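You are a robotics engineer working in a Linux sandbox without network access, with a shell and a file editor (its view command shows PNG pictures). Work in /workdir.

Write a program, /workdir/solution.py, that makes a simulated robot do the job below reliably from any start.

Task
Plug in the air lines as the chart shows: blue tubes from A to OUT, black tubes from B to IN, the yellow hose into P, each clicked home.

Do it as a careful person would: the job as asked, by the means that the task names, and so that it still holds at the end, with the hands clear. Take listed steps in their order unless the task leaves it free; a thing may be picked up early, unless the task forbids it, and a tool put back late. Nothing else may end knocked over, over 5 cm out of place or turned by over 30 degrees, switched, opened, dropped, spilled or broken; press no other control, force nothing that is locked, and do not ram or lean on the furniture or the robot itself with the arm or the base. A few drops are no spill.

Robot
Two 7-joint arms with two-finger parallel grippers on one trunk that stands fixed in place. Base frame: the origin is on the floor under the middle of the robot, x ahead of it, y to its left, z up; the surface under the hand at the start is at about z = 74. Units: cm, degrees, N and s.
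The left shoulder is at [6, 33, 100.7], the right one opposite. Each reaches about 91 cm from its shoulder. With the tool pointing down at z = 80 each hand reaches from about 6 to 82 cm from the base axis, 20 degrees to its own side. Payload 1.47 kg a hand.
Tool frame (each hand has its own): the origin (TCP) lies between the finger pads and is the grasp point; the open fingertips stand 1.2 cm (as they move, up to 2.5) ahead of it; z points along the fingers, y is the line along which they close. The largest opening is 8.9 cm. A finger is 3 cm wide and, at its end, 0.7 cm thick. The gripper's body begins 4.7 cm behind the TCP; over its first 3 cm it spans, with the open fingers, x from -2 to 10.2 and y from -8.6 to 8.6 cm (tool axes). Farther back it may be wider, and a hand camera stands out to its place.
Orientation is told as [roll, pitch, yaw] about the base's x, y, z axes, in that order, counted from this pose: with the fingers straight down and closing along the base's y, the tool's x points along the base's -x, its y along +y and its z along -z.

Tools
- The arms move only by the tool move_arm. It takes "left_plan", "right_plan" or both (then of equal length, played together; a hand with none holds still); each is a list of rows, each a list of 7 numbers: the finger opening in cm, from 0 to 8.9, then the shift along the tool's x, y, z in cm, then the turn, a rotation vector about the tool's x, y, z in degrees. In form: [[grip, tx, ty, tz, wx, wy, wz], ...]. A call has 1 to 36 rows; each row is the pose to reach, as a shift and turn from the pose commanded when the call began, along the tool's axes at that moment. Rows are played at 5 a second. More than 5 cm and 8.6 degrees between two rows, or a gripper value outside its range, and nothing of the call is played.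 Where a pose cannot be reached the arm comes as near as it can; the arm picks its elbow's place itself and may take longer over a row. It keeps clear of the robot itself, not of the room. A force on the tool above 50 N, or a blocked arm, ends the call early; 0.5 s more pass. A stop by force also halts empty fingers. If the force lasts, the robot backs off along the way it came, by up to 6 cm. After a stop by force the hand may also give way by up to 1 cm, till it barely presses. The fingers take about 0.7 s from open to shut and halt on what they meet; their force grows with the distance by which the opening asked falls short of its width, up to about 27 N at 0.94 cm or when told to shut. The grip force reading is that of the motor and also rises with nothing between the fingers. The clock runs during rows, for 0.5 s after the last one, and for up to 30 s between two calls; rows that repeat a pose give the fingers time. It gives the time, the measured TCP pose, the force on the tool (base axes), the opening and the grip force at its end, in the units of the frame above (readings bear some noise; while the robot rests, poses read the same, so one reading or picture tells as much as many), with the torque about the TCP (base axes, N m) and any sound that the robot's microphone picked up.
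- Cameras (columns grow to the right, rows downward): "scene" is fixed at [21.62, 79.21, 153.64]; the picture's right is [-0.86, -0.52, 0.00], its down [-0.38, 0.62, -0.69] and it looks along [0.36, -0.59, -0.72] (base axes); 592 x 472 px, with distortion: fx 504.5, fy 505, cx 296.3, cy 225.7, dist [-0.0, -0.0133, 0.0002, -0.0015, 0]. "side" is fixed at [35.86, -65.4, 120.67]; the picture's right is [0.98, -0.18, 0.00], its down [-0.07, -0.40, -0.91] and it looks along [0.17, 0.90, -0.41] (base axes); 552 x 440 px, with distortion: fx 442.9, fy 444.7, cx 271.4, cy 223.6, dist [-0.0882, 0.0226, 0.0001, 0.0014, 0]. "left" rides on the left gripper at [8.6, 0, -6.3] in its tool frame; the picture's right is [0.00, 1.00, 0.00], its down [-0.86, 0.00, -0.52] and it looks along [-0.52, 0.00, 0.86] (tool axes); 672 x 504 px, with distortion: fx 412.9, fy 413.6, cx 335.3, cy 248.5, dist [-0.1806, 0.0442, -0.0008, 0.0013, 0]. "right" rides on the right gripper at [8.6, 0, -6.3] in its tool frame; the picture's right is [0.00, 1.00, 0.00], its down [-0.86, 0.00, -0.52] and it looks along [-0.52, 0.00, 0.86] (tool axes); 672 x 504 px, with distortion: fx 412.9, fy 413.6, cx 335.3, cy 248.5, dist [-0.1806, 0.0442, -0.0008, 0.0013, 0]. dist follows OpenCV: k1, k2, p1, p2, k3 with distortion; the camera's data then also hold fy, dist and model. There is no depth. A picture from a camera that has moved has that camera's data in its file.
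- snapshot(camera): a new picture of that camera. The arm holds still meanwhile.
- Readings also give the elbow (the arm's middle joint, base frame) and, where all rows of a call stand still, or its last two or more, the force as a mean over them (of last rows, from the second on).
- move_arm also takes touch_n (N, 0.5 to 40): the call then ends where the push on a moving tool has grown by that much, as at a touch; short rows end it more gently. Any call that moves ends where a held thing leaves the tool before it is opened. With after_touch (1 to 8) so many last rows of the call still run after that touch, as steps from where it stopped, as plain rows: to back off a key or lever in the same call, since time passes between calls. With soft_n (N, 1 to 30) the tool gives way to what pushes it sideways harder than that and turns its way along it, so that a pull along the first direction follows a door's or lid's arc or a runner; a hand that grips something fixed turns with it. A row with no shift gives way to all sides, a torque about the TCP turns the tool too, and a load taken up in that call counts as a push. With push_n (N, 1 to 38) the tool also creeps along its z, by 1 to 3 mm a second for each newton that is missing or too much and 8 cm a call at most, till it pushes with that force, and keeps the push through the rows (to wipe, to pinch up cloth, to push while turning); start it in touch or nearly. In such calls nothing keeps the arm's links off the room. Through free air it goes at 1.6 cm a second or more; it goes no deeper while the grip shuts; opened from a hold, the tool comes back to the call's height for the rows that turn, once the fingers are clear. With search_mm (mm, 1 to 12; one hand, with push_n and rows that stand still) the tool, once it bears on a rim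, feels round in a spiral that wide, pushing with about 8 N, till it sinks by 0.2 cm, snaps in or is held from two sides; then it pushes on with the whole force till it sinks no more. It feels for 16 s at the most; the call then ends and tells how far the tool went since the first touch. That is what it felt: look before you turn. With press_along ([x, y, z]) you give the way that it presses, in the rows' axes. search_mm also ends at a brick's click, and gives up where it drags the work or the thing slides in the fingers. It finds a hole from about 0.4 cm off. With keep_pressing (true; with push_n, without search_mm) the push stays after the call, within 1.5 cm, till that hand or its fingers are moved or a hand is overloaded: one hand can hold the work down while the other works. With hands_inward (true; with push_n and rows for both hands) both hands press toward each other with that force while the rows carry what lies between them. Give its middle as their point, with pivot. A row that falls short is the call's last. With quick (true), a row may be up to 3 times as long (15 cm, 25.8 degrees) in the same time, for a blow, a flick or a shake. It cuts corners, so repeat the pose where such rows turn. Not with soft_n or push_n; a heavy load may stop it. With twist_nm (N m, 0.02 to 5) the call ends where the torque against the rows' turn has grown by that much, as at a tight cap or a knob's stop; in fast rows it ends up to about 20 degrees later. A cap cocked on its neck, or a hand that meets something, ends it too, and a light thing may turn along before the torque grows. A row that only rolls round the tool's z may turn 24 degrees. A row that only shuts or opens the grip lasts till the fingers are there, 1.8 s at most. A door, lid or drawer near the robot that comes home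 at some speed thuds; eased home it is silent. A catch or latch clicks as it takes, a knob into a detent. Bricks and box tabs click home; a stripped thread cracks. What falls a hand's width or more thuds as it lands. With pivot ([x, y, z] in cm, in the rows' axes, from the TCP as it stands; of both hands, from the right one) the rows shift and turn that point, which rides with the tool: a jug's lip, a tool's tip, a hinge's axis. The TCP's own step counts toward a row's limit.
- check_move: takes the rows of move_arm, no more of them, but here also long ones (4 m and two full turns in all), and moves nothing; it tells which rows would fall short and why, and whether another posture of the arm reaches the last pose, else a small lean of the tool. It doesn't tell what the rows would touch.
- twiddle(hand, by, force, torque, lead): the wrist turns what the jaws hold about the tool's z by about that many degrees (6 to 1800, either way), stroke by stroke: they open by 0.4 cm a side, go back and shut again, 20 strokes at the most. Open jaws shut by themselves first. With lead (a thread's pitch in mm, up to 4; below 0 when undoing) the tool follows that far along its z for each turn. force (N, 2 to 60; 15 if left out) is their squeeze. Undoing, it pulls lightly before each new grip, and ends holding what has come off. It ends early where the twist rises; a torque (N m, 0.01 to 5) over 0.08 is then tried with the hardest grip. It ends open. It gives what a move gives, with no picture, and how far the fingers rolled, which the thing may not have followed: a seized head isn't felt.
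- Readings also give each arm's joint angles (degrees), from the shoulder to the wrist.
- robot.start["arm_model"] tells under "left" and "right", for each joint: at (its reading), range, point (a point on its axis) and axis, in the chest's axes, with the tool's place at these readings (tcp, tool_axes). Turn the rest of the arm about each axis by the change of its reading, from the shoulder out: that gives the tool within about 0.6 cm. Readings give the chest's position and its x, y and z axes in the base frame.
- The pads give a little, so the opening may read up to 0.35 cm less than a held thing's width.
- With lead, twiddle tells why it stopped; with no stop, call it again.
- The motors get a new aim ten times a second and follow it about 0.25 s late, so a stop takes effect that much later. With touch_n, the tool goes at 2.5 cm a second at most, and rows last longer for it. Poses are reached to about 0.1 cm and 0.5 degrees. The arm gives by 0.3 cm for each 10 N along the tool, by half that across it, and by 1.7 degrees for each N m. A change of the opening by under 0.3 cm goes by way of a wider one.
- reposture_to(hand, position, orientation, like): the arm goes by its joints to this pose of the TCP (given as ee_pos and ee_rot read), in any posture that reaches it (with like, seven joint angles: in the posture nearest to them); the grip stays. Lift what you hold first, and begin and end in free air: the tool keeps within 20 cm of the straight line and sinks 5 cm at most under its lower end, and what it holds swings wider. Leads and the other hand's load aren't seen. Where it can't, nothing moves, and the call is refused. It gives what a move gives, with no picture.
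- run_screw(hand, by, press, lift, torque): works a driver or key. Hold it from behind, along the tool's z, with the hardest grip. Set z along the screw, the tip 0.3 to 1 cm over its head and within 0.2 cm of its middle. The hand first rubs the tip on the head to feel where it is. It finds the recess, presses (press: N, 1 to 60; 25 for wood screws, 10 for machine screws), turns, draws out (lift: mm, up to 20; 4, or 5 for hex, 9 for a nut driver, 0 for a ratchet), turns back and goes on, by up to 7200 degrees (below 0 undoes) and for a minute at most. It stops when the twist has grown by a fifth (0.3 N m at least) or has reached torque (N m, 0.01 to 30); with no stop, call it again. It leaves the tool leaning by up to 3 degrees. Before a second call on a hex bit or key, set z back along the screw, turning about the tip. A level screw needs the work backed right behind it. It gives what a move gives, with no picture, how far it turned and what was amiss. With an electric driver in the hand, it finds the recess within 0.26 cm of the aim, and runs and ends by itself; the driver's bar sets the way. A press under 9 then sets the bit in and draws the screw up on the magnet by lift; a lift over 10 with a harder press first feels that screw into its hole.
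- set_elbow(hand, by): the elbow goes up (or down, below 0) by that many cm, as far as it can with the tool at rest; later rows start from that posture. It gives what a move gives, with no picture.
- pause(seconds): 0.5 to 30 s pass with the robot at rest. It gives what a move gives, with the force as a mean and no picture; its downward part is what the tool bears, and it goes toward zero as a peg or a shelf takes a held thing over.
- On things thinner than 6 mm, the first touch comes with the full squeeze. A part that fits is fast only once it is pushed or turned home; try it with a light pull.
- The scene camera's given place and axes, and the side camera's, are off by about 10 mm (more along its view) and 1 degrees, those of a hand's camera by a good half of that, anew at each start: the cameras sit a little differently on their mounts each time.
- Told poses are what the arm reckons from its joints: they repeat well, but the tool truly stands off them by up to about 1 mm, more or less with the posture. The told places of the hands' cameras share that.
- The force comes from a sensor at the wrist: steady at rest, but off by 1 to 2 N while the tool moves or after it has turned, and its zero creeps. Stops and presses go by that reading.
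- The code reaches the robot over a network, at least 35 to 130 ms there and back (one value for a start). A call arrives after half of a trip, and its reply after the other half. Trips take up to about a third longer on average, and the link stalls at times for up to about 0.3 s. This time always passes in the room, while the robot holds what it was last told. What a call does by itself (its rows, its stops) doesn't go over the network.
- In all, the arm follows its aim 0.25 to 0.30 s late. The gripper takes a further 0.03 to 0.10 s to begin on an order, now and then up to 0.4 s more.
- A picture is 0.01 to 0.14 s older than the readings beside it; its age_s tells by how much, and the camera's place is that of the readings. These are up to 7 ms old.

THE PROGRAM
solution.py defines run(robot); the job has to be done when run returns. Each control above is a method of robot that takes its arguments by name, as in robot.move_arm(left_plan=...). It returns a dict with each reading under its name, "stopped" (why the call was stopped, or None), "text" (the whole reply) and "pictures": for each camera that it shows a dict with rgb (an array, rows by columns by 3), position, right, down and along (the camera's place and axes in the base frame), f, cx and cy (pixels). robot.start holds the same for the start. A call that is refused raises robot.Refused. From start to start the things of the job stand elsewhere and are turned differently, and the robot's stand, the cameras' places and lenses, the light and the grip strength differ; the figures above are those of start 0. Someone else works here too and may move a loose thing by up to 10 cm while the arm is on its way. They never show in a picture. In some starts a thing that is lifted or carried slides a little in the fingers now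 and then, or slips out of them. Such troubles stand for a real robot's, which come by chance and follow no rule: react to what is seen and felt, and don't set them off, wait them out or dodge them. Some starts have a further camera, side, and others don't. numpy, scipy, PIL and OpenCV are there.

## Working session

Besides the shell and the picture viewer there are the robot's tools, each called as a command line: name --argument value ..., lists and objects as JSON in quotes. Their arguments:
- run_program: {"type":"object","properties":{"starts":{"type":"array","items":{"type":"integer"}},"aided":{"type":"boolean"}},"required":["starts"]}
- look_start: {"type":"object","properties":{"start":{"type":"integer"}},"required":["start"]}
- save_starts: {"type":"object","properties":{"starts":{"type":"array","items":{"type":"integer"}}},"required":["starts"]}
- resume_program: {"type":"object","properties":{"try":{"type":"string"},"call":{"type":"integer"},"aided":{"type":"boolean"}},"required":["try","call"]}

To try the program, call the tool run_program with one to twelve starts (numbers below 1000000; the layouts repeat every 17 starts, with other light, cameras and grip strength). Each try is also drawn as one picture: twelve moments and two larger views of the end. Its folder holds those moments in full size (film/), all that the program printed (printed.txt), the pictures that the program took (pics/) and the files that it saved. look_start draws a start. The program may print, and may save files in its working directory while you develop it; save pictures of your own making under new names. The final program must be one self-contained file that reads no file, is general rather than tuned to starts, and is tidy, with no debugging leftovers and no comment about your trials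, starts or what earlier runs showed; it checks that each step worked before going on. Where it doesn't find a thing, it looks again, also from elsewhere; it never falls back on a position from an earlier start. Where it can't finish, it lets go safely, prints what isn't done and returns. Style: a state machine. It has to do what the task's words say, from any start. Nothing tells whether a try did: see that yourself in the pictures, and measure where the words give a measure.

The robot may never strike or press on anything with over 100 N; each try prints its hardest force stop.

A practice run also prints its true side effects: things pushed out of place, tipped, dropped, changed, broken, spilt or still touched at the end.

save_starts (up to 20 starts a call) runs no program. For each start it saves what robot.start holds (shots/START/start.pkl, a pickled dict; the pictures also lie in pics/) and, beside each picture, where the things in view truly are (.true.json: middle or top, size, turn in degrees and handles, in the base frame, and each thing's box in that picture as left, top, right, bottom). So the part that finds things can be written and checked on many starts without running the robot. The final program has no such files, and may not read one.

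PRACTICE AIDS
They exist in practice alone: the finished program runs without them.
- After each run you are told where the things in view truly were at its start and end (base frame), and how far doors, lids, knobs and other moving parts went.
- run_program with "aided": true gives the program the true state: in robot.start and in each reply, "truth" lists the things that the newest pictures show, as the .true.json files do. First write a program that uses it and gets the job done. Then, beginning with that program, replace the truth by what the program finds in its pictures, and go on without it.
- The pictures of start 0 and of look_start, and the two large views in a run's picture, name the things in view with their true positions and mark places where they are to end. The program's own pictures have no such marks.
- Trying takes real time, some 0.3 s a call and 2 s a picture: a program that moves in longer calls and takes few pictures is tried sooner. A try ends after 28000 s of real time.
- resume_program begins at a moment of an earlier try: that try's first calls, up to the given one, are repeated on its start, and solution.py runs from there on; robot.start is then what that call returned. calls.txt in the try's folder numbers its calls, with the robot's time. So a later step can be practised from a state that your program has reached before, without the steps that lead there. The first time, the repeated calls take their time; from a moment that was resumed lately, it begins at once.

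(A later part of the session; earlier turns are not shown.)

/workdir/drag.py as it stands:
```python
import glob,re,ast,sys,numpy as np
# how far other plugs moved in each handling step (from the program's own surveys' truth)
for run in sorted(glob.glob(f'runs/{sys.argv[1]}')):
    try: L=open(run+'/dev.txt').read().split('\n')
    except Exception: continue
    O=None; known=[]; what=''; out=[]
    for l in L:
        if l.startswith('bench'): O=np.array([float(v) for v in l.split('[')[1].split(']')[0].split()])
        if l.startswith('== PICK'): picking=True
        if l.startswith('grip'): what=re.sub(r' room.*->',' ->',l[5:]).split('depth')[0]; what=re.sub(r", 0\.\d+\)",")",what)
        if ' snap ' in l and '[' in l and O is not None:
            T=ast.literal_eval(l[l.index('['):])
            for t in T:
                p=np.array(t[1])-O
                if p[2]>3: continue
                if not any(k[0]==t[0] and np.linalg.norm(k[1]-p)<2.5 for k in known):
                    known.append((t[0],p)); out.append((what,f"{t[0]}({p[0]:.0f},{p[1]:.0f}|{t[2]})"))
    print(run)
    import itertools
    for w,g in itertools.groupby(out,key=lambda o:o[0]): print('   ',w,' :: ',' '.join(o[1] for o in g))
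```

run_program --starts '[63,32,42,44,55,40,67,30]' --aided true

```text
start 63: the program ran to its end; ended at 610 s after 307 calls; force stops 0; side effects: none; picture: runs/025_start63/film.png
truly, at the start (base frame, cm): blue air tube middle [29.0, 13.2, 74.4]; blue air plug middle [33.2, -8.7, 74.7], turned -169.0 degrees; blue air plug middle [24.8, 35.2, 74.7], turned 11.0 degrees; black air tube middle [39.3, 29.3, 74.4]; black air plug middle [37.5, 7.0, 74.7], turned 176.0 degrees; black air plug middle [40.7, 51.6, 74.7], turned -4.0 degrees; blue air tube middle [47.9, 19.6, 74.4]; blue air plug middle [42.1, -1.9, 74.7], turned 167.0 degrees; blue air plug middle [52.3, 41.4, 74.7], turned -9.0 degrees; black air tube middle [46.5, 28.1, 74.5]; black air plug middle [49.9, 6.2, 74.8], turned -166.0 degrees; black air plug middle [45.9, 50.5, 74.7], turned -3.0 degrees; yellow air hose middle [41.7, -21.6, 74.8]; yellow air plug middle [52.2, -14.2, 74.8], turned -97.0 degrees
truly, at the end (base frame, cm): blue air tube middle [42.6, 0.6, 76.8]; blue air plug middle [53.7, -6.1, 79.8], turned -90.0 degrees; blue air plug middle [53.8, 5.2, 79.8], turned -91.0 degrees; black air tube middle [42.2, 31.1, 77.8]; black air plug middle [53.8, 36.0, 79.8], turned -90.0 degrees; black air plug middle [53.9, 24.8, 79.8], turned -90.0 degrees; blue air tube middle [44.6, 33.8, 78.1]; blue air plug middle [53.8, 20.0, 79.8], turned -91.0 degrees; blue air plug middle [53.9, 48.0, 79.8], turned -90.0 degrees; black air tube middle [44.9, -3.3, 78.2]; black air plug middle [53.8, -18.0, 79.8], turned -90.0 degrees; black air plug middle [53.8, 10.0, 79.8], turned -90.0 degrees; yellow air hose middle [46.8, -7.0, 77.7]; yellow air plug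 middle [53.8, 14.9, 79.8], turned -86.0 degrees; white bottle middle [51.7, -85.5, 85.0], turned -61.0 degrees; white bottle middle [51.4, -90.7, 85.0], turned -90.0 degrees
All air lines are plugged in.

start 32: the program ran to its end; ended at 647 s after 313 calls; force stops 0; side effects: none; picture: runs/025_start32/film.png
truly, at the start (base frame, cm): blue air tube middle [42.3, 33.4, 74.4]; blue air plug middle [40.1, 11.1, 74.7], turned 176.0 degrees; blue air plug middle [44.9, 55.7, 74.7], turned -6.0 degrees; black air tube middle [47.4, 14.5, 74.4]; black air plug middle [47.8, -7.7, 74.7], turned 175.0 degrees; black air plug middle [43.7, 36.4, 74.7], turned 11.0 degrees; blue air tube middle [55.2, 29.9, 74.4]; blue air plug middle [54.7, 7.6, 74.7], turned 179.0 degrees; blue air plug middle [55.2, 52.3, 74.7], turned -1.0 degrees; black air tube middle [45.7, 16.9, 74.6]; black air plug middle [42.4, -5.1, 74.7], turned 175.0 degrees; black air plug middle [50.5, 38.7, 74.7], turned -15.0 degrees; yellow air hose middle [46.7, -22.8, 74.8]; yellow air plug middle [57.2, -15.6, 74.8], turned -92.0 degrees
truly, at the end (base frame, cm): blue air tube middle [47.6, 0.6, 76.7]; blue air plug middle [58.8, 5.2, 79.7], turned -91.0 degrees; blue air plug middle [58.8, -6.0, 79.8], turned -90.0 degrees; black air tube middle [50.0, -3.1, 78.2]; black air plug middle [58.8, -18.0, 79.8], turned -91.0 degrees; black air plug middle [58.8, 10.0, 79.8], turned -89.0 degrees; blue air tube middle [49.2, 33.7, 78.1]; blue air plug middle [58.9, 48.0, 79.8], turned -90.0 degrees; blue air plug middle [58.8, 20.0, 79.8], turned -91.0 degrees; black air tube middle [47.2, 29.5, 78.1]; black air plug middle [58.9, 36.0, 79.8], turned -90.0 degrees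; black air plug middle [58.8, 24.8, 79.8], turned -89.0 degrees; yellow air hose middle [51.9, -7.0, 77.7]; yellow air plug middle [58.8, 14.9, 79.8], turned -86.0 degrees; white bottle middle [56.7, -85.5, 85.0], turned -61.0 degrees; white bottle middle [56.4, -90.7, 85.0], turned -90.0 degrees
All air lines are plugged in.

start 42: the program ran to its end; ended at 637 s after 323 calls; force stops 0; side effects: none; picture: runs/025_start42/film.png
truly, at the start (base frame, cm): blue air tube middle [36.3, 26.4, 74.4]; blue air plug middle [36.7, 4.1, 74.7], turned -179.0 degrees; blue air plug middle [36.0, 48.8, 74.7], turned 1.0 degrees; black air tube middle [41.9, 23.5, 74.4]; black air plug middle [42.9, 1.1, 74.7], turned -177.0 degrees; black air plug middle [40.6, 45.8, 74.7], turned 3.0 degrees; blue air tube middle [58.8, 36.7, 74.4]; blue air plug middle [58.4, 14.4, 74.7], turned 180.0 degrees; blue air plug middle [58.7, 59.1, 74.7], turned 0.0 degrees; black air tube middle [51.5, 21.6, 74.4]; black air plug middle [52.9, -0.7, 74.7], turned -176.0 degrees; black air plug middle [50.0, 43.9, 74.7], turned 4.0 degrees; yellow air hose middle [46.1, -18.4, 74.8]; yellow air plug middle [55.7, -10.5, 74.8], turned -90.0 degrees
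truly, at the end (base frame, cm): blue air tube middle [47.6, 5.6, 76.8]; blue air plug middle [58.8, -1.0, 79.8], turned -90.0 degrees; blue air plug middle [58.8, 10.2, 79.8], turned -91.0 degrees; black air tube middle [47.2, 36.0, 77.9]; black air plug middle [58.9, 41.0, 79.8], turned -90.0 degrees; black air plug middle [58.8, 29.8, 79.8], turned -89.0 degrees; blue air tube middle [49.2, 38.9, 78.0]; blue air plug middle [58.9, 53.0, 79.8], turned -90.0 degrees; blue air plug middle [58.8, 25.0, 79.8], turned -91.0 degrees; black air tube middle [49.9, 1.6, 78.2]; black air plug middle [58.8, -13.0, 79.8], turned -90.0 degrees; black air plug middle [58.8, 15.0, 79.8], turned -90.0 degrees; yellow air hose middle [51.8, -2.0, 77.7]; yellow air plug middle [58.8, 19.8, 79.8], turned -86.0 degrees; white bottle middle [56.7, -80.5, 85.0], turned -61.0 degrees; white bottle middle [56.4, -85.7, 85.0], turned -90.0 degrees
All air lines are plugged in.

start 44: the program ran to its end; ended at 576 s after 283 calls; force stops 0; side effects: none; picture: runs/025_start44/film.png
truly, at the start (base frame, cm): blue air tube middle [41.5, 24.3, 74.4]; blue air plug middle [42.5, 2.2, 74.7], turned 177.0 degrees; blue air plug middle [39.6, 46.5, 74.7], turned 2.0 degrees; black air tube middle [42.1, 31.9, 74.6]; black air plug middle [36.6, 10.6, 74.7], turned 157.0 degrees; black air plug middle [42.0, 54.0, 74.7], turned 8.0 degrees; blue air tube middle [52.5, 26.1, 74.4]; blue air plug middle [48.9, 4.1, 74.7], turned 171.0 degrees; blue air plug middle [55.0, 48.4, 74.7], turned -4.0 degrees; black air tube middle [56.8, 43.1, 74.4]; black air plug middle [58.8, 20.9, 74.7], turned -175.0 degrees; black air plug middle [54.7, 65.4, 74.7], turned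 5.0 degrees; yellow air hose middle [44.6, -12.9, 74.8]; yellow air plug middle [52.0, -3.5, 74.8], turned -89.0 degrees; air line chart middle [82.3, 18.5, 91.6], turned -92.0 degrees
truly, at the end (base frame, cm): blue air tube middle [47.6, 10.7, 76.7]; blue air plug middle [58.9, 15.2, 79.8], turned -90.0 degrees; blue air plug middle [58.8, 4.0, 79.8], turned -90.0 degrees; black air tube middle [47.2, 40.4, 78.6]; black air plug middle [58.9, 46.0, 79.8], turned -90.0 degrees; black air plug middle [58.9, 34.8, 79.8], turned 89.0 degrees; blue air tube middle [49.2, 43.8, 78.2]; blue air plug middle [58.9, 57.9, 79.8], turned -89.0 degrees; blue air plug middle [58.9, 30.0, 79.8], turned -91.0 degrees; black air tube middle [49.9, 6.7, 78.2]; black air plug middle [58.8, -8.0, 79.8], turned -90.0 degrees; black air plug middle [58.9, 20.0, 79.8], turned -90.0 degrees; yellow air hose middle [51.9, 3.0, 77.6]; yellow air plug middle [58.8, 24.9, 79.8], turned -86.0 degrees; white bottle middle [56.7, -75.5, 85.0], turned -61.0 degrees; white bottle middle [56.4, -80.7, 85.0], turned -90.0 degrees
All air lines are plugged in.

start 55: the program ran to its end; ended at 655 s after 304 calls; force stops 0; side effects: none; picture: runs/025_start55/film.png
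truly, at the start (base frame, cm): blue air tube middle [43.0, 31.3, 74.6]; blue air plug middle [45.4, 9.1, 74.7], turned -174.0 degrees; blue air plug middle [41.9, 53.5, 74.7], turned -1.0 degrees; black air tube middle [42.2, 18.9, 74.4]; black air plug middle [39.4, -3.3, 74.7], turned 176.0 degrees; black air plug middle [47.7, 40.4, 74.7], turned -22.0 degrees; blue air tube middle [55.9, 30.0, 74.6]; blue air plug middle [50.9, 8.4, 74.7], turned 171.0 degrees; blue air plug middle [61.9, 51.6, 74.7], turned -17.0 degrees; black air tube middle [53.7, 17.7, 74.4]; black air plug middle [49.5, -3.3, 74.7], turned 152.0 degrees; black air plug middle [46.2, 36.7, 75.5], turned 39.0 degrees; yellow air hose middle [50.6, -23.3, 74.8]; yellow air plug middle [59.4, -15.0, 74.8], turned -90.0 degrees
truly, at the end (base frame, cm): blue air tube middle [54.4, 34.5, 78.1]; blue air plug middle [63.9, 20.0, 79.8], turned -91.0 degrees; blue air plug middle [63.9, 47.9, 79.8], turned -89.0 degrees; black air tube middle [52.2, 31.1, 77.8]; black air plug middle [63.8, 36.0, 79.8], turned -90.0 degrees; black air plug middle [63.9, 24.8, 79.8], turned -90.0 degrees; blue air tube middle [52.5, -0.6, 76.7]; blue air plug middle [63.8, 5.2, 79.8], turned -90.0 degrees; blue air plug middle [63.8, -6.1, 79.8], turned -90.0 degrees; black air tube middle [54.9, -3.4, 78.1]; black air plug middle [63.8, -18.0, 79.8], turned -90.0 degrees; black air plug middle [63.8, 10.0, 79.7], turned -90.0 degrees; yellow air hose middle [56.9, -7.0, 77.6]; yellow air plug middle [63.8, 14.8, 79.8], turned -86.0 degrees; white bottle middle [61.7, -85.5, 85.0], turned -61.0 degrees
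All air lines are plugged in.

start 40: the program ran to its end; ended at 681 s after 319 calls; force stops 0; side effects: none; picture: runs/025_start40/film.png
truly, at the start (base frame, cm): blue air tube middle [43.6, 25.7, 74.4]; blue air plug middle [39.3, 3.7, 74.7], turned 171.0 degrees; blue air plug middle [48.9, 47.4, 74.7], turned -13.0 degrees; black air tube middle [43.9, 11.7, 74.4]; black air plug middle [39.9, -10.3, 74.7], turned 171.0 degrees; black air plug middle [46.8, 33.9, 74.7], turned -4.0 degrees; blue air tube middle [59.4, 15.5, 74.4]; blue air plug middle [64.0, -6.1, 74.7], turned -175.0 degrees; blue air plug middle [49.7, 35.3, 74.7], turned 33.0 degrees; black air tube middle [56.8, 18.2, 74.6]; black air plug middle [57.0, -4.1, 74.7], turned -175.0 degrees; black air plug middle [57.8, 40.5, 74.7], turned -3.0 degrees; yellow air hose middle [51.9, -24.2, 74.8]; yellow air plug middle [62.3, -13.8, 74.8], turned -91.0 degrees
truly, at the end (base frame, cm): blue air tube middle [52.6, -4.3, 76.8]; blue air plug middle [63.8, 0.2, 79.8], turned -91.0 degrees; blue air plug middle [63.8, -11.0, 79.8], turned -90.0 degrees; black air tube middle [55.1, -8.0, 78.2]; black air plug middle [63.8, -23.0, 79.8], turned -90.0 degrees; black air plug middle [63.8, 5.0, 79.8], turned -88.0 degrees; blue air tube middle [54.6, 28.7, 78.0]; blue air plug middle [63.8, 15.0, 79.8], turned -91.0 degrees; blue air plug middle [63.9, 43.0, 79.8], turned -89.0 degrees; black air tube middle [52.3, 24.5, 77.8]; black air plug middle [63.9, 31.0, 79.8], turned -90.0 degrees; black air plug middle [63.9, 19.8, 79.8], turned -90.0 degrees; yellow air hose middle [56.9, -12.0, 77.7]; yellow air plug middle [63.8, 9.9, 79.8], turned -86.0 degrees
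All air lines are plugged in.

start 67: the program ran to its end; ended at 557 s after 278 calls; force stops 0; side effects: none; picture: runs/025_start67/film.png
truly, at the start (base frame, cm): blue air tube middle [37.7, 14.8, 74.4]; blue air plug middle [38.0, -7.5, 74.7], turned -179.0 degrees; blue air plug middle [37.4, 37.2, 74.7], turned 1.0 degrees; black air tube middle [42.4, 14.3, 74.4]; black air plug middle [39.8, -7.9, 74.7], turned 172.0 degrees; black air plug middle [43.4, 36.6, 74.7], turned -1.0 degrees; blue air tube middle [45.6, 12.1, 74.4]; blue air plug middle [43.4, -10.0, 74.7], turned 175.0 degrees; blue air plug middle [47.1, 34.4, 74.7], turned -5.0 degrees; black air tube middle [55.6, 22.1, 74.4]; black air plug middle [59.1, 0.0, 74.7], turned -171.0 degrees; black air plug middle [52.1, 44.2, 74.7], turned 9.0 degrees; yellow air hose middle [45.0, -25.0, 74.8]; yellow air plug middle [52.7, -13.0, 74.8], turned -87.0 degrees
truly, at the end (base frame, cm): blue air tube middle [49.4, 29.4, 78.1]; blue air plug middle [58.9, 43.0, 79.8], turned -90.0 degrees; blue air plug middle [58.9, 15.0, 79.8], turned -91.0 degrees; black air tube middle [50.1, -8.0, 78.2]; black air plug middle [58.8, -23.0, 79.8], turned -91.0 degrees; black air plug middle [58.8, 5.0, 79.8], turned -90.0 degrees; blue air tube middle [47.7, -5.9, 76.8]; blue air plug middle [58.8, -11.1, 79.8], turned -89.0 degrees; blue air plug middle [58.8, 0.2, 79.7], turned -91.0 degrees; black air tube middle [47.2, 24.6, 77.9]; black air plug middle [58.9, 31.0, 79.8], turned -90.0 degrees; black air plug middle [58.9, 19.8, 79.8], turned -90.0 degrees; yellow air hose middle [52.0, -11.9, 77.7]; yellow air plug middle [58.8, 9.9, 79.8], turned -87.0 degrees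; white bottle middle [56.7, -90.5, 85.0], turned -61.0 degrees
All air lines are plugged in.

start 30: the program ran to its end; ended at 593 s after 290 calls; force stops 0; side effects: none; picture: runs/025_start30/film.png
truly, at the start (base frame, cm): blue air tube middle [43.4, 21.8, 74.4]; blue air plug middle [38.9, -0.1, 74.7], turned 168.0 degrees; blue air plug middle [48.0, 43.6, 74.7], turned -12.0 degrees; black air tube middle [44.2, 2.8, 74.4]; black air plug middle [40.3, -19.3, 74.7], turned 170.0 degrees; black air plug middle [47.8, 24.8, 74.7], turned -10.0 degrees; blue air tube middle [53.4, 17.0, 74.4]; blue air plug middle [53.3, -5.3, 74.7], turned -180.0 degrees; blue air plug middle [53.1, 39.4, 74.7], turned 0.0 degrees; black air tube middle [61.2, 23.7, 74.4]; black air plug middle [59.1, 1.4, 74.7], turned 174.0 degrees; black air plug middle [63.4, 45.9, 74.7], turned -6.0 degrees; yellow air hose middle [50.6, -32.6, 74.8]; yellow air plug middle [59.6, -22.8, 74.8], turned -83.0 degrees
truly, at the end (base frame, cm): blue air tube middle [54.4, 24.4, 78.1]; blue air plug middle [63.8, 10.0, 79.8], turned -91.0 degrees; blue air plug middle [63.9, 37.9, 79.8], turned -89.0 degrees; black air tube middle [55.0, -13.1, 78.2]; black air plug middle [63.8, -28.0, 79.8], turned -91.0 degrees; black air plug middle [63.8, 0.0, 79.8], turned -90.0 degrees; blue air tube middle [52.7, -10.9, 76.9]; blue air plug middle [63.8, -16.1, 79.8], turned -89.0 degrees; blue air plug middle [63.8, -4.8, 79.8], turned -90.0 degrees; black air tube middle [52.3, 19.6, 77.9]; black air plug middle [63.9, 26.0, 79.8], turned -90.0 degrees; black air plug middle [63.8, 14.8, 79.8], turned -90.0 degrees; yellow air hose middle [56.9, -16.9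, 77.7]; yellow air plug middle [63.8, 4.9, 79.8], turned -86.0 degrees
All air lines are plugged in.
```

```bash
cd /workdir && python3 drag.py '025*' | sed "s/'//g" | cut -c1-200; grep -h '!!' runs/025*/dev.txt; python3 ins.py '025*' | awk '{print}' | cut -c1-175 | grep -v 'CLICK.*dt=[0-5]\.' 
```

```text
runs/025_start30
      ::  blu(-26,-5|-102) blu(-17,39|78) bla(-25,-24|-100) bla(-17,20|80) blu(-12,-10|-90) blu(-12,34|90) bla(-6,-4|-96) bla(-2,41|84) yel(-5,-28|7)
    right (yellow, [-5.3, -27.9], 6) 1.05 0 0 -> (yellow, [-28.9, -19.9], 55)   ::  yel(-28,-20|82)
    left (black, [-17.2, 19.7], 80) 1.05 0 0 -> (black, [-14.5, 48.0], 90)   ::  bla(-19,4|-98) bla(-14,48|89)
    left (blue, [-11.8, 34.3], 88) 1.05 0.0 0.0 -> 2A   ::  blu(-23,-39|-71)
    left (blue, [-26.0, -5.1], -100) 1.05 0.0 0.0 -> 1A   ::  blu(-23,31|67) blu(-27,33|92)
    left (black, [-14.3, 47.9], 90) 1.05 0.0 0.0 -> 2B   ::  bla(-25,-37|-98)
    left (black, [-1.4, 40.7], 84) 1.05 0.0 0.0 -> 1B   ::  bla(-8,35|29) bla(-10,38|49)
    left (black, [-10.1, 38.2], 46) 1.05 0 -16 -> (black, [-13.1, 41.2], 46)   ::  bla(-13,42|67)
runs/025_start32
      ::  blu(-20,-4|-94) blu(-15,41|84) bla(-12,-23|-95) bla(-16,21|101) blu(-5,-7|-91) blu(-5,37|89) bla(-18,-20|-95) bla(-10,24|75) yel(-3,-31|-2)
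    right (yellow, [-2.8, -30.7], -2) 1.05 0 0 -> (yellow, [-25.9, -27.4], 55)   ::  yel(-26,-27|75)
    left (black, [-9.5, 23.6], 76) 1.05 0 0 -> (black, [-10.0, 42.0], 90)   ::  bla(-15,-2|-97) bla(-10,42|89)
    left (black, [-16.1, 21.5], 99) 1.05 0 0 -> (black, [-12.8, 49.4], 90)   ::  bla(-13,5|-87) bla(-13,49|89)
    left (blue, [-19.9, -3.6], -94) 1.05 0.0 0.0 -> 2A   ::  blu(-23,-42|-93)
    left (blue, [-4.7, 37.2], 90) 1.05 0 -8 -> (blue, [-3.5, 41.7], 90)   ::  blu(-5,-3|-92) blu(-4,42|90)
    left (blue, [-3.7, 41.7], 90) 1.05 0.0 0.0 -> 1A   ::  blu(-19,32|63)
    left (black, [-12.6, 49.2], 92) 1.05 0.0 0.0 -> 2B   ::  bla(-23,-38|-93) bla(-16,6|-99) bla(-9,50|78)
    left (black, [-8.6, 49.9], 76) 1.05 0.0 0.0 -> 1B   ::  bla(-17,39|58)
runs/025_start40
      ::  blu(-26,-6|-99) blu(-16,37|77) bla(-25,-20|-99) bla(-18,24|86) blu(-1,-16|-85) blu(-15,25|123) bla(-8,-14|-85) bla(-7,30|87) yel(-3,-24|-1)
    right (yellow, [-2.6, -23.7], 0) 1.05 0 0 -> (yellow, [-28.9, -25.9], 55)   ::  yel(-29,-25|74)
    left (black, [-7.2, 30.5], 87) 1.05 0 0 -> (black, [-8.0, 42.0], 90)   ::  bla(-8,-3|-90) bla(-8,42|90)
    left (black, [-18.2, 23.9], 86) 1.05 0 0 -> (black, [-12.3, 49.4], 90)   ::  bla(-20,5|-103) bla(-13,49|89)
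    left (blue, [-25.5, -6.1], -98) 1.05 0.0 0.0 -> 2A   ::  blu(-23,-42|-92)
    left (blue, [-1.0, -16.0], -84) 1.05 0 16 -> (blue, [-12.3, -16.0], -84)   ::  blu(-13,-17|-101)
    left (blue, [-12.7, -16.9], -100) 1.05 0.0 0.0 -> 1A   ::  blu(-24,35|81) bla(-13,-17|-82) bla(-11,28|77)
    left (black, [-10.8, 27.9], 78) 1.05 0 0 -> (black, [-8.2, 42.0], 90)   ::  bla(-13,-3|-99)
    left (black, [-12.7, 49.6], 87) 1.05 0.0 0.0 -> 2B   ::  bla(-22,-35|-73)
    left (black, [-8.0, 42.1], 90) 1.05 0.0 0.0 -> 1B   ::  bla(-23,39|73)
runs/025_start42
      ::  blu(-23,-16|-89) blu(-24,29|91) bla(-17,-19|-87) bla(-19,26|93) blu(-2,-6|-90) blu(-1,39|90) bla(-7,-21|-86) bla(-10,24|94) yel(-4,-31|0)
    left (yellow, [-4.3, -30.5], 0) 1.05 0 0 -> (yellow, [-25.9, -27.4], 55)   ::  yel(-26,-27|74)
    left (black, [-9.9, 23.8], 94) 1.05 0 0 -> (black, [-9.8, 42.0], 90)   ::  bla(-8,-3|-87) bla(-10,42|90)
    left (black, [-19.5, 25.7], 93) 1.05 0 0 -> (black, [-19.4, 42.0], 90)   ::  bla(-18,-3|-86) bla(-20,42|90)
    left (blue, [-24.1, 28.6], 90) 1.05 0.0 0.0 -> 2A   ::  blu(-21,-42|-82)
    left (blue, [-1.3, 39.0], 90) 1.05 180 16 -> (blue, [-5.0, 42.0], 90)   ::  blu(-1,-2|-82) blu(-5,42|90)
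    left (blue, [-5.5, 41.9], 90) 1.05 0.0 0.0 -> 1A   ::  blu(-22,32|69)
    left (blue, [-21.4, 32.1], 72) -2.4 0 0 -> (blue, [-25.9, 32.1], 72)   ::  blu(-29,33|106)
    left (black, [-10.5, 42.0], 92) 1.05 0.0 0.0 -> 2B   ::  bla(-18,-38|-72)
    left (black, [-19.3, 42.0], 94) 1.05 0.0 0.0 -> 1B   ::  bla(-23,36|74)
runs/025_start44
      ::  blu(-17,-23|-93) blu(-20,21|92) bla(-23,-14|-113) bla(-18,29|98) blu(-11,-21|-99) blu(-5,23|86) bla(-1,-4|-85) bla(-5,40|95) yel(-8,-29|1)
    left (yellow, [-8.1, -28.5], 0) 1.05 0 0 -> (yellow, [-27.4, -27.4], 55)   ::  yel(-27,-27|66)
    left (black, [-17.9, 29.1], 99) 1.05 0 0 -> (black, [-17.6, 42.0], 90)   ::  bla(-21,-3|-92) bla(-18,42|90)
    left (blue, [-17.7, -22.7], -93) 1.05 0.0 0.0 -> 2A   ::  blu(-22,-43|-89)
    left (blue, [-5.0, 23.3], 86) 1.05 0 -8 -> (blue, [-10.8, 23.3], 86)   ::  blu(-11,23|89)
    left (blue, [-11.2, 23.5], 90) 1.05 0.0 0.0 -> 1A   ::  blu(-36,31|121)
    left (black, [-5.3, 40.6], 94) 1.05 0.0 0.0 -> 2B   ::  bla(-22,-34|-68)
    left (black, [-18.6, 41.3], 92) 1.05 0.0 0.0 -> 1B   ::  bla(-22,34|67) bla(-25,36|83)
runs/025_start55
      ::  blu(-20,-6|-84) blu(-23,39|89) bla(-26,-18|-94) bla(-17,25|68) blu(-14,-7|-99) blu(-3,37|73) bla(-16,-18|-118) bla(-19,22|129) yel(-6,-30|0)
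    right (yellow, [-5.6, -30.0], 0) 1.05 0 0 -> (yellow, [-25.9, -27.4], 55)   ::  yel(-26,-27|69)
    left (black, [-18.4, 22.2], 126) -2.4 0 0 -> (black, [-14.2, 42.0], 90)   ::  bla(-11,-3|-84) bla(-14,42|87)
    left (black, [-17.3, 25.2], 68) 1.05 0 0 -> (black, [-18.1, 42.0], 90)   ::  bla(-23,-2|-97) bla(-18,42|89)
    left (blue, [-14.9, -6.3], -96) 1.05 0.0 0.0 -> 2A   ::  blu(-20,-39|-74)
    left (blue, [-19.6, -5.8], -86) 1.05 0.0 0.0 -> 1A   ::  blu(-17,27|47)
    left (blue, [-17.3, 27.2], 48) 1.05 0 0 -> (blue, [-24.8, 27.2], 48)   ::  blu(-30,30|97)
    left (black, [-13.2, 41.9], 84) 1.05 0.0 0.0 -> 2B   ::  bla(-20,-33|-58)
    left (black, [-17.7, 42.0], 86) 1.05 0.0 0.0 -> 1B   ::  bla(-26,36|81)
runs/025_start63
      ::  blu(-22,-24|-79) blu(-30,20|101) bla(-17,-8|-94) bla(-14,37|86) blu(-13,-17|-103) blu(-3,26|81) bla(-5,-9|-76) bla(-9,35|87) yel(-3,-29|-7)
    left (yellow, [-2.7, -28.9], 0) 1.05 0 0 -> (yellow, [-27.4, -27.4], 55)   ::  yel(-27,-27|74)
    left (black, [-9.1, 35.2], 87) 1.05 0 0 -> (black, [-9.2, 42.0], 90)   ::  bla(-7,-3|-86) bla(-9,42|90)
    left (black, [-14.4, 36.5], 88) 1.05 0 0 -> (black, [-14.5, 42.0], 90)   ::  bla(-17,-3|-93) bla(-14,42|90)
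    left (blue, [-30.2, 20.2], 100) 1.05 0.0 0.0 -> 2A   ::  blu(-27,-41|-100)
    left (blue, [-12.8, -16.7], -104) 1.05 0.0 0.0 -> 1A   ::  blu(-35,31|118) bla(-10,-14|-86) bla(-10,31|86)
    left (black, [-10.8, 30.8], 87) 1.05 0 0 -> (black, [-9.4, 42.0], 90)   ::  bla(-10,-3|-92)
    left (black, [-9.6, 42.0], 90) 1.05 0.0 0.0 -> 2B   ::  bla(-21,-36|-71)
    left (black, [-14.5, 41.9], 88) 1.05 0.0 0.0 -> 1B   ::  bla(-35,36|114)
runs/025_start67
      ::  blu(-22,-18|-89) blu(-23,27|91) bla(-20,-18|-98) bla(-17,27|89) blu(-17,-20|-95) blu(-13,24|85) bla(-1,-10|-81) bla(-8,34|99) yel(-7,-23|3)
    left (yellow, [-7.2, -23.2], 8) 1.05 0 0 -> (yellow, [-28.9, -27.4], 55)   ::  yel(-29,-27|67)
    left (black, [-7.9, 34.1], 99) 1.05 0 0 -> (black, [-8.0, 42.0], 90)   ::  bla(-2,-2|-80) bla(-8,42|91)
    left (black, [-16.5, 26.4], 90) 1.05 0 0 -> (black, [-16.5, 42.0], 90)   ::  bla(-18,-2|-92) bla(-17,42|90)
    left (blue, [-13.0, 24.3], 86) 1.05 0.0 0.0 -> 2A   ::  blu(-22,-43|-85)
    left (blue, [-22.7, 27.0], 90) 1.05 0.0 0.0 -> 1A   ::  blu(-17,34|56)
    left (black, [-14.9, 41.9], 80) 1.05 0.0 0.0 -> 2B   ::  bla(-21,-37|-82)
    left (black, [-7.9, 42.1], 90) 1.05 0.0 0.0 -> 1B   ::  bla(-19,38|61)
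025_start32 100 2A          CLICK x=-1.87 dyz=-0.12,-0.05 rot [0.6, 8.1, 0.4] went [1.5, 0.01, -0.01] dt=7.5 pull 9.61 held ([0.94, -0.04, -1.68], -3, 99)
025_start40 96 2A          CLICK x=-2.09 dyz=-0.03,-0.02 rot [-2.1, 1.5, -0.6] went [0.73, 0.1, -0.03] dt=12.6 pull 6.09 held ([1.12, -0.1, -1.66], 0, 90)
025_start40 159 1A          CLICK x=-1.79 dyz=-0.13,0.48 rot [0.7, 4.5, 0.5] went [1.56, -0.07, 0.55] dt=9.4 pull 7.12 held ([1.09, -0.14, -1.91], 0, 90)
025_start40 201 pusher OUT  CLICK x=-1.67 dyz=-0.18,0.09 rot [10.3, 3.7, 1.2] went [1.52, -0.23, 0.14] dt=6.8 pull 7.05 held ([0.86, 0.25, -1.67], 0, 90)
025_start55 113 lifter OUT  CLICK x=-2.06 dyz=-0.07,0.13 rot [-0.3, 2.9, 0.6] went [0.76, -0.05, 0.04] dt=12.9 pull 6.84 held ([0.92, 0.03, -1.83], 0, 90)
025_start55 208 2B          CLICK x=-1.99 dyz=-0.07,-0.07 rot [0.3, 6.6, 0.2] went [1.41, 0.06, 0.0] dt=7.8 pull 6.69 held ([0.93, -0.01, -1.6], -4, 99)
025_start55 271 pusher IN   CLICK x=-2.00 dyz=0.11,0.12 rot [-2.1, 2.8, -0.9] went [0.74, 0.09, 0.06] dt=14.0 pull 6.99 held ([0.95, 0.02, -1.82], 0, 90)
025_start67 159 pusher OUT  CLICK x=-1.74 dyz=0.16,-0.59 rot [9.4, 3.0, 0.3] went [1.43, 0.09, -0.4] dt=7.8 pull 6.3 held ([0.82, 0.13, -1.12], -2, 92)
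025_start67 202 lifter IN   CLICK x=-1.81 dyz=-0.06,-0.02 rot [1.9, 2.6, 0.5] went [0.78, -0.08, 0.0] dt=13.6 pull 5.86 held ([0.82, -0.07, -1.79], 0, 90)
```

View /workdir/runs/025_start63/film.png

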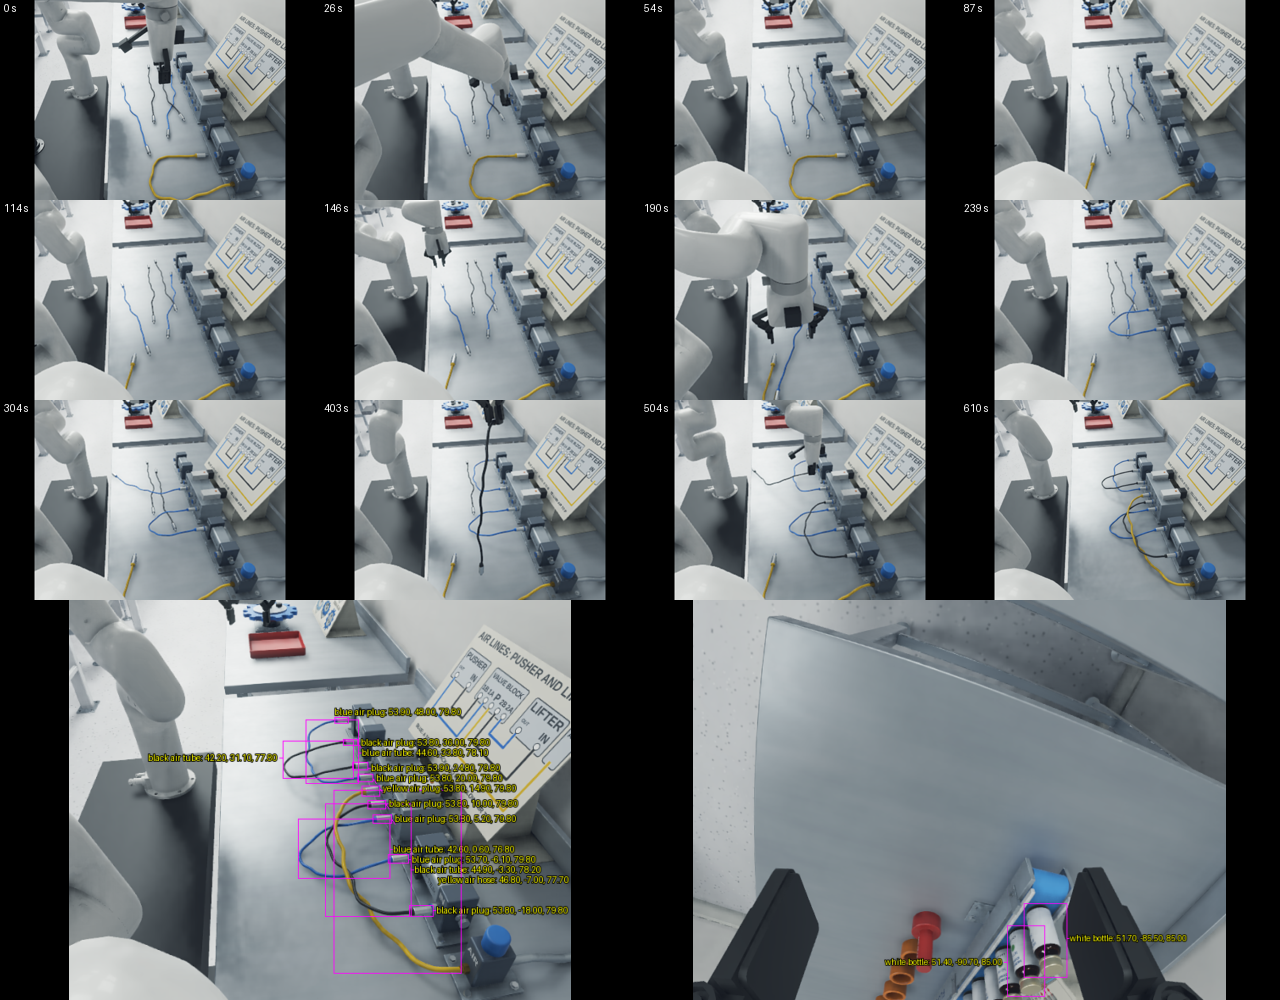

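```bash
cd /workdir && cat land.py; python3 land.py '02[345]*' | cut -c1-200
```

```text
# planned landing vs the true free end afterwards
import glob,re,ast,sys,numpy as np
for run in sorted(glob.glob(f'runs/{sys.argv[1]}')):
    L=open(run+'/dev.txt').read().split('\n'); O=None
    for i,l in enumerate(L):
        if l.startswith('bench'): O=np.array([float(v) for v in l.split('[')[1].split(']')[0].split()])
        if l.startswith('grip'): g=l
        if l.startswith('landing'):
            P=np.array([float(v) for v in l.split('[')[1].split(']')[0].split()])
            m=re.match(r'\s+#(\d+) t=([\d.]+) real=\d+ (\w) n=\d+ (\[.*?\]) (\[.*?\]) F',L[i-2])
            pos=np.array(ast.literal_eval(m.group(4)))-O
            col=g.split("'")[1]; port=g.split('->')[1].split()[0]
            seen=next((k for k in L[i:] if k.startswith('seen')),None)
            if not seen: continue
            S=[t for t in ast.literal_eval(seen[5:]) if t[0]==col]
            S.sort(key=lambda t:np.linalg.norm(np.array(t[1])-P))
            print(run[5:].ljust(12),port,'plan',P,'hang',pos[:2].round(0),np.round(ast.literal_eval(m.group(5))),'seen',S[:1] and (S[0][1],S[0][2]),'d',S[:1] and (np.array(S[0][1])-P).round(0))
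023_start12  2A plan [-21.5 -40.1] hang [-14. -30.] [-20.  10.  56.] seen ([-18.8, -41.9], -80) d [ 3. -2.]
023_start12  1A plan [-26.6  27.6] hang [-14.  30.] [-26. -14.  15.] seen ([-28.6, 34.7], 108) d [-2.  7.]
023_start12  2B plan [-21.5 -35.3] hang [-14. -25.] [-15.  10.  58.] seen ([-19.9, -35.3], -74) d [2. 0.]
023_start12  1B plan [-21.5  40.1] hang [-5. 13.] [ 0. -0.  2.] seen ([-18.0, 43.2], 76) d [4. 3.]
023_start13  2A plan [-22.4 -36. ] hang [-15. -26.] [-40.   0.  55.] seen ([-23.9, -41.2], -96) d [-2. -5.]
023_start13  1A plan [-24.1  33.7] hang [-12.  34.] [-27. -22.  11.] seen ([-23.2, 32.5], 80) d [ 1. -1.]
023_start13  2B plan [-21.5 -35.3] hang [-15. -25.] [-40.   0.  60.] seen ([-21.8, -36.9], -86) d [-0. -2.]
023_start13  1B plan [-24.1  38.5] hang [-12.  39.] [-32. -22.  15.] seen ([-21.9, 36.9], 72) d [ 2. -2.]
023_start15  2A plan [-21.5 -40.1] hang [-14. -30.] [-26.  14.  54.] seen ([-23.6, -41.9], -98) d [-2. -2.]
023_start15  1A plan [-21.5  35.3] hang [-10.  38.] [-33. -22.  26.] seen ([-13.0, 30.5], 48) d [ 8. -5.]
023_start15  2B plan [-18.8 -36.7] hang [-13. -26.] [-25.   4.  63.] seen ([-22.1, -37.8], -93) d [-3. -1.]
023_start15  1B plan [-26.5  36.6] hang [-6. 11.] [0. 0. 1.] seen ([-24.0, 39.7], 90) d [2. 3.]
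023_start16  2A plan [-21.5 -40.1] hang [-15. -30.] [-31.  13.  52.] seen ([-25.1, -42.0], -100) d [-4. -2.]
023_start16  1A plan [-14.9  35.1] hang [-3. 36.] [-32. -22.  15.] seen ([-12.6, 30.3], 44) d [ 2. -5.]
023_start16  2B plan [-21.5 -35.3] hang [-14. -25.] [-26.  13.  54.] seen ([-24.5, -37.1], -98) d [-3. -2.]
023_start16  1B plan [-26.5  36.6] hang [-14.  40.] [-36. -12.  20.] seen ([-23.0, 37.9], 80) d [4. 1.]
023_start2   2A plan [-21.5 -40.1] hang [-15. -30.] [-31.  13.  52.] seen ([-24.1, -41.4], -96) d [-3. -1.]
023_start2   1A plan [-18.8  36.7] hang [-7. 39.] [-32. -22.  19.] seen ([-17.7, 32.2], 63) d [ 1. -4.]
023_start2   2B plan [-21.5 -35.3] hang [-14. -25.] [-26.  14.  54.] seen ([-18.6, -35.5], -69) d [ 3. -0.]
023_start2   1B plan [-21.5  40.1] hang [-10.  43.] [-32. -22.  26.] seen [] d []
023_start3   2A plan [-21.5 -40.1] hang [-14. -30.] [-16.  10.  58.] seen ([-26.8, -40.3], -104) d [-5. -0.]
023_start3   1A plan [-24.1  33.7] hang [-13.  39.] [-33. -22.  39.] seen ([-21.5, 32.2], 72) d [ 3. -2.]
023_start3   2B plan [-21.5 -35.3] hang [-14. -25.] [-10.  10.  58.] seen ([-22.4, -34.3], -78) d [-1.  1.]
023_start3   1B plan [-24.6  34.3] hang [-14.  40.] [-32. -22.  40.] seen ([-21.5, 37.3], 74) d [3. 3.]
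023_start6   2A plan [-21.5 -40.1] hang [-15. -30.] [-40.   0.  60.] seen ([-17.7, -42.0], -70) d [ 4. -2.]
023_start6   1A plan [-26.5  31.8] hang [-14.  33.] [-36. -12.   9.] seen ([-28.6, 32.5], 94) d [-2.  1.]
023_start6   2B plan [-21.5 -35.3] hang [-15. -25.] [-31.  13.  52.] seen ([-20.8, -35.7], -84) d [ 1. -0.]
023_start6   1B plan [-26.5  36.6] hang [-14.  39.] [-33. -22.  21.] seen ([-28.3, 37.1], 96) d [-2.  0.]
023_start7   2A plan [-21.5 -40.1] hang [-15. -30.] [-31.  13.  52.] seen ([-25.4, -40.2], -90) d [-4. -0.]
023_start7   1A plan [-16.3  31.3] hang [-4. 32.] [-33. -22.  13.] seen ([-11.8, 35.3], 52) d [4. 4.]
023_start7   2B plan [-21.5 -35.3] hang [-14. -25.] [-26.  13.  53.] seen ([-18.8, -36.9], -76) d [ 3. -2.]
023_start7   1B plan [-21.5  40.1] hang [-10.  43.] [-33. -22.  26.] seen ([-16.4, 37.8], 58) d [ 5. -2.]
024_start12  2A plan [-21.5 -40.1] hang [-14. -30.] [-20.   9.  56.] seen ([-18.5, -42.1], -80) d [ 3. -2.]
024_start12  1A plan [-26.5  31.8] hang [-14.  36.] [-30.  -4.  19.] seen ([-25.3, 31.8], 86) d [1. 0.]
024_start12  2B plan [-21.5 -35.3] hang [-14. -25.] [-16.  10.  57.] seen ([-20.5, -35.3], -75) d [1. 0.]
024_start21  2A plan [-21.5 -40.1] hang [-15. -30.] [-31.  13.  52.] seen ([-19.4, -42.8], -84) d [ 2. -3.]
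024_start21  1A plan [-26.5  31.8] hang [-14.  34.] [-32. -21.  21.] seen ([-31.4, 33.2], 114) d [-5.  1.]
024_start21  2B plan [-18.8 -36.7] hang [-13. -26.] [-30.   4.  63.] seen ([-16.0, -38.1], -74) d [ 3. -1.]
024_start21  1B plan [-26.5  36.6] hang [-15.  40.] [-33. -22.  28.] seen ([-26.5, 36.7], 90) d [0. 0.]
024_start25  2A plan [-21.5 -40.1] hang [-14. -30.] [-20.   9.  57.] seen ([-26.1, -40.9], -102) d [-5. -1.]
024_start25  1A plan [-26.5  31.8] hang [-6.  7.] [ 0. -0.  1.] seen ([-24.5, 33.1], 86) d [2. 1.]
024_start25  2B plan [-18.8 -36.7] hang [-13. -26.] [-20.   5.  63.] seen ([-16.0, -36.1], -64) d [3. 1.]
024_start25  1B plan [-26.5  36.6] hang [-15.  42.] [-33. -22.  39.] seen ([-23.6, 39.7], 87) d [3. 3.]
024_start27  2A plan [-21.5 -40.1] hang [-14. -30.] [-16.  10.  57.] seen ([-20.8, -42.5], -87) d [ 1. -2.]
024_start27  1A plan [-24.1  33.7] hang [-13.  39.] [-32. -22.  39.] seen ([-15.4, 34.5], 64) d [9. 1.]
024_start27  2B plan [-21.5 -35.3] hang [-14. -25.] [-10.  10.  58.] seen ([-21.7, -34.0], -78) d [-0.  1.]
024_start27  1B plan [-22.6  32. ] hang [-11.  37.] [-32. -21.  35.] seen ([-20.8, 38.7], 75) d [2. 7.]
024_start29  2A plan [-21.5 -40.1] hang [-14. -30.] [-21.  14.  55.] seen ([-23.1, -42.0], -96) d [-2. -2.]
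024_start29  1A plan [-26.6  27.6] hang [-14.  30.] [-26. -14.  15.] seen ([-27.3, 34.9], 99) d [-1.  7.]
024_start29  2B plan [-21.5 -35.3] hang [-14. -25.] [-15.  10.  58.] seen ([-23.4, -37.2], -94) d [-2. -2.]
024_start29  1B plan [-21.5  40.1] hang [-6. 14.] [0. 0. 3.] seen ([-19.2, 42.9], 87) d [2. 3.]
024_start46  2A plan [-21.5 -40.1] hang [-15. -30.] [-21.  10.  56.] seen ([-20.4, -42.3], -87) d [ 1. -2.]
024_start46  1A plan [-26.5  31.8] hang [-14.  36.] [-30.  -4.  19.] seen ([-27.3, 31.6], 93) d [-1. -0.]
024_start46  2B plan [-21.5 -35.3] hang [-14. -25.] [-15.  10.  57.] seen ([-24.0, -37.0], -96) d [-2. -2.]
025_start30  2A plan [-22.4 -36. ] hang [-15. -26.] [-40.  -0.  55.] seen ([-23.4, -39.7], -80) d [-1. -4.]
025_start30  1A plan [-26.5  31.8] hang [-14.  32.] [-21. -14.   5.] seen ([-26.9, 32.9], 92) d [-0.  1.]
025_start30  2B plan [-21.5 -35.3] hang [-15. -25.] [-40.  -0.  60.] seen ([-24.9, -36.8], -100) d [-3. -2.]
025_start30  1B plan [-21.5  40.1] hang [-9. 41.] [-33. -22.  16.] seen ([-10.1, 38.2], 50) d [11. -2.]
025_start32  2A plan [-21.5 -40.1] hang [-14. -30.] [-26.  14.  53.] seen ([-22.7, -42.2], -93) d [-1. -2.]
025_start32  1A plan [-24.1  33.7] hang [-6.  7.] [ 0. -0.  0.] seen ([-19.0, 32.5], 69) d [ 5. -1.]
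025_start32  2B plan [-18.8 -36.7] hang [-13. -26.] [-25.   4.  63.] seen ([-22.5, -37.4], -93) d [-4. -1.]
025_start32  1B plan [-21.5  40.1] hang [-10.  44.] [-33. -22.  33.] seen ([-16.8, 39.3], 64) d [ 5. -1.]
025_start40  2A plan [-21.5 -40.1] hang [-15. -30.] [-40.  -0.  60.] seen ([-22.9, -41.6], -93) d [-1. -2.]
025_start40  1A plan [-24.1  33.7] hang [-12.  35.] [-33. -21.  15.] seen ([-24.2, 35.4], 87) d [-0.  2.]
025_start40  2B plan [-21.5 -35.3] hang [-15. -25.] [-31.  13.  53.] seen ([-21.4, -34.6], -74) d [0. 1.]
025_start40  1B plan [-22.4  36. ] hang [-10.  38.] [-33. -21.  18.] seen ([-22.9, 38.9], 80) d [-0.  3.]
025_start42  2A plan [-21.5 -40.1] hang [-14. -30.] [-20.  10.  57.] seen ([-20.4, -41.5], -82) d [ 1. -1.]
025_start42  1A plan [-26.5  31.8] hang [-6.  6.] [0. 0. 1.] seen ([-21.4, 32.1], 72) d [5. 0.]
025_start42  2B plan [-18.8 -36.7] hang [-12. -26.] [-20.   5.  63.] seen ([-18.2, -37.3], -75) d [ 1. -1.]
025_start42  1B plan [-26.6  32.4] hang [-15.  37.] [-36. -12.  29.] seen ([-23.4, 36.6], 76) d [3. 4.]
025_start44  2A plan [-21.5 -40.1] hang [-14. -30.] [-15.  10.  57.] seen ([-21.3, -42.6], -92) d [ 0. -2.]
025_start44  1A plan [-26.5  31.8] hang [-16.  37.] [-33. -22.  39.] seen ([-35.0, 29.9], 126) d [-8. -2.]
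025_start44  2B plan [-21.5 -35.3] hang [-14. -25.] [-10.  10.  58.] seen ([-22.2, -34.1], -75) d [-1.  1.]
025_start44  1B plan [-26.6  32.4] hang [-16.  38.] [-32. -21.  40.] seen ([-25.0, 36.5], 84) d [2. 4.]
025_start55  2A plan [-21.5 -40.1] hang [-14. -30.] [-31.  13.  52.] seen ([-20.2, -39.0], -74) d [1. 1.]
025_start55  1A plan [-22.4  31.2] hang [-10.  33.] [-33. -21.  18.] seen ([-17.3, 27.2], 48) d [ 5. -4.]
025_start55  2B plan [-21.5 -35.3] hang [-14. -25.] [-26.  14.  54.] seen ([-21.5, -33.8], -76) d [0. 2.]
025_start55  1B plan [-26.5  36.6] hang [-15.  40.] [-32. -22.  28.] seen ([-26.7, 36.3], 90) d [-0. -0.]
025_start63  2A plan [-21.5 -40.1] hang [-14. -30.] [-20.   9.  57.] seen ([-27.3, -40.4], -105) d [-6. -0.]
025_start63  1A plan [-26.5  31.8] hang [-14.  36.] [-30.  -4.  19.] seen ([-34.3, 30.5], 122) d [-8. -1.]
025_start63  2B plan [-21.5 -35.3] hang [-14. -25.] [-15.  10.  58.] seen ([-21.4, -35.6], -76) d [ 0. -0.]
025_start63  1B plan [-26.5  36.6] hang [-6. 11.] [0. 0. 1.] seen ([-34.4, 35.6], 123) d [-8. -1.]
025_start67  2A plan [-21.5 -40.1] hang [-15. -30.] [-31.  13.  52.] seen ([-21.4, -43.0], -87) d [ 0. -3.]
025_start67  1A plan [-21.5  35.3] hang [-9. 37.] [-33. -22.  19.] seen ([-16.6, 34.2], 62) d [ 5. -1.]
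025_start67  2B plan [-21.5 -35.3] hang [-15. -25.] [-26.  14.  53.] seen ([-20.6, -37.5], -82) d [ 1. -2.]
025_start67  1B plan [-21.5  40.1] hang [-10.  43.] [-33. -22.  26.] seen ([-18.9, 38.6], 68) d [ 3. -2.]
```

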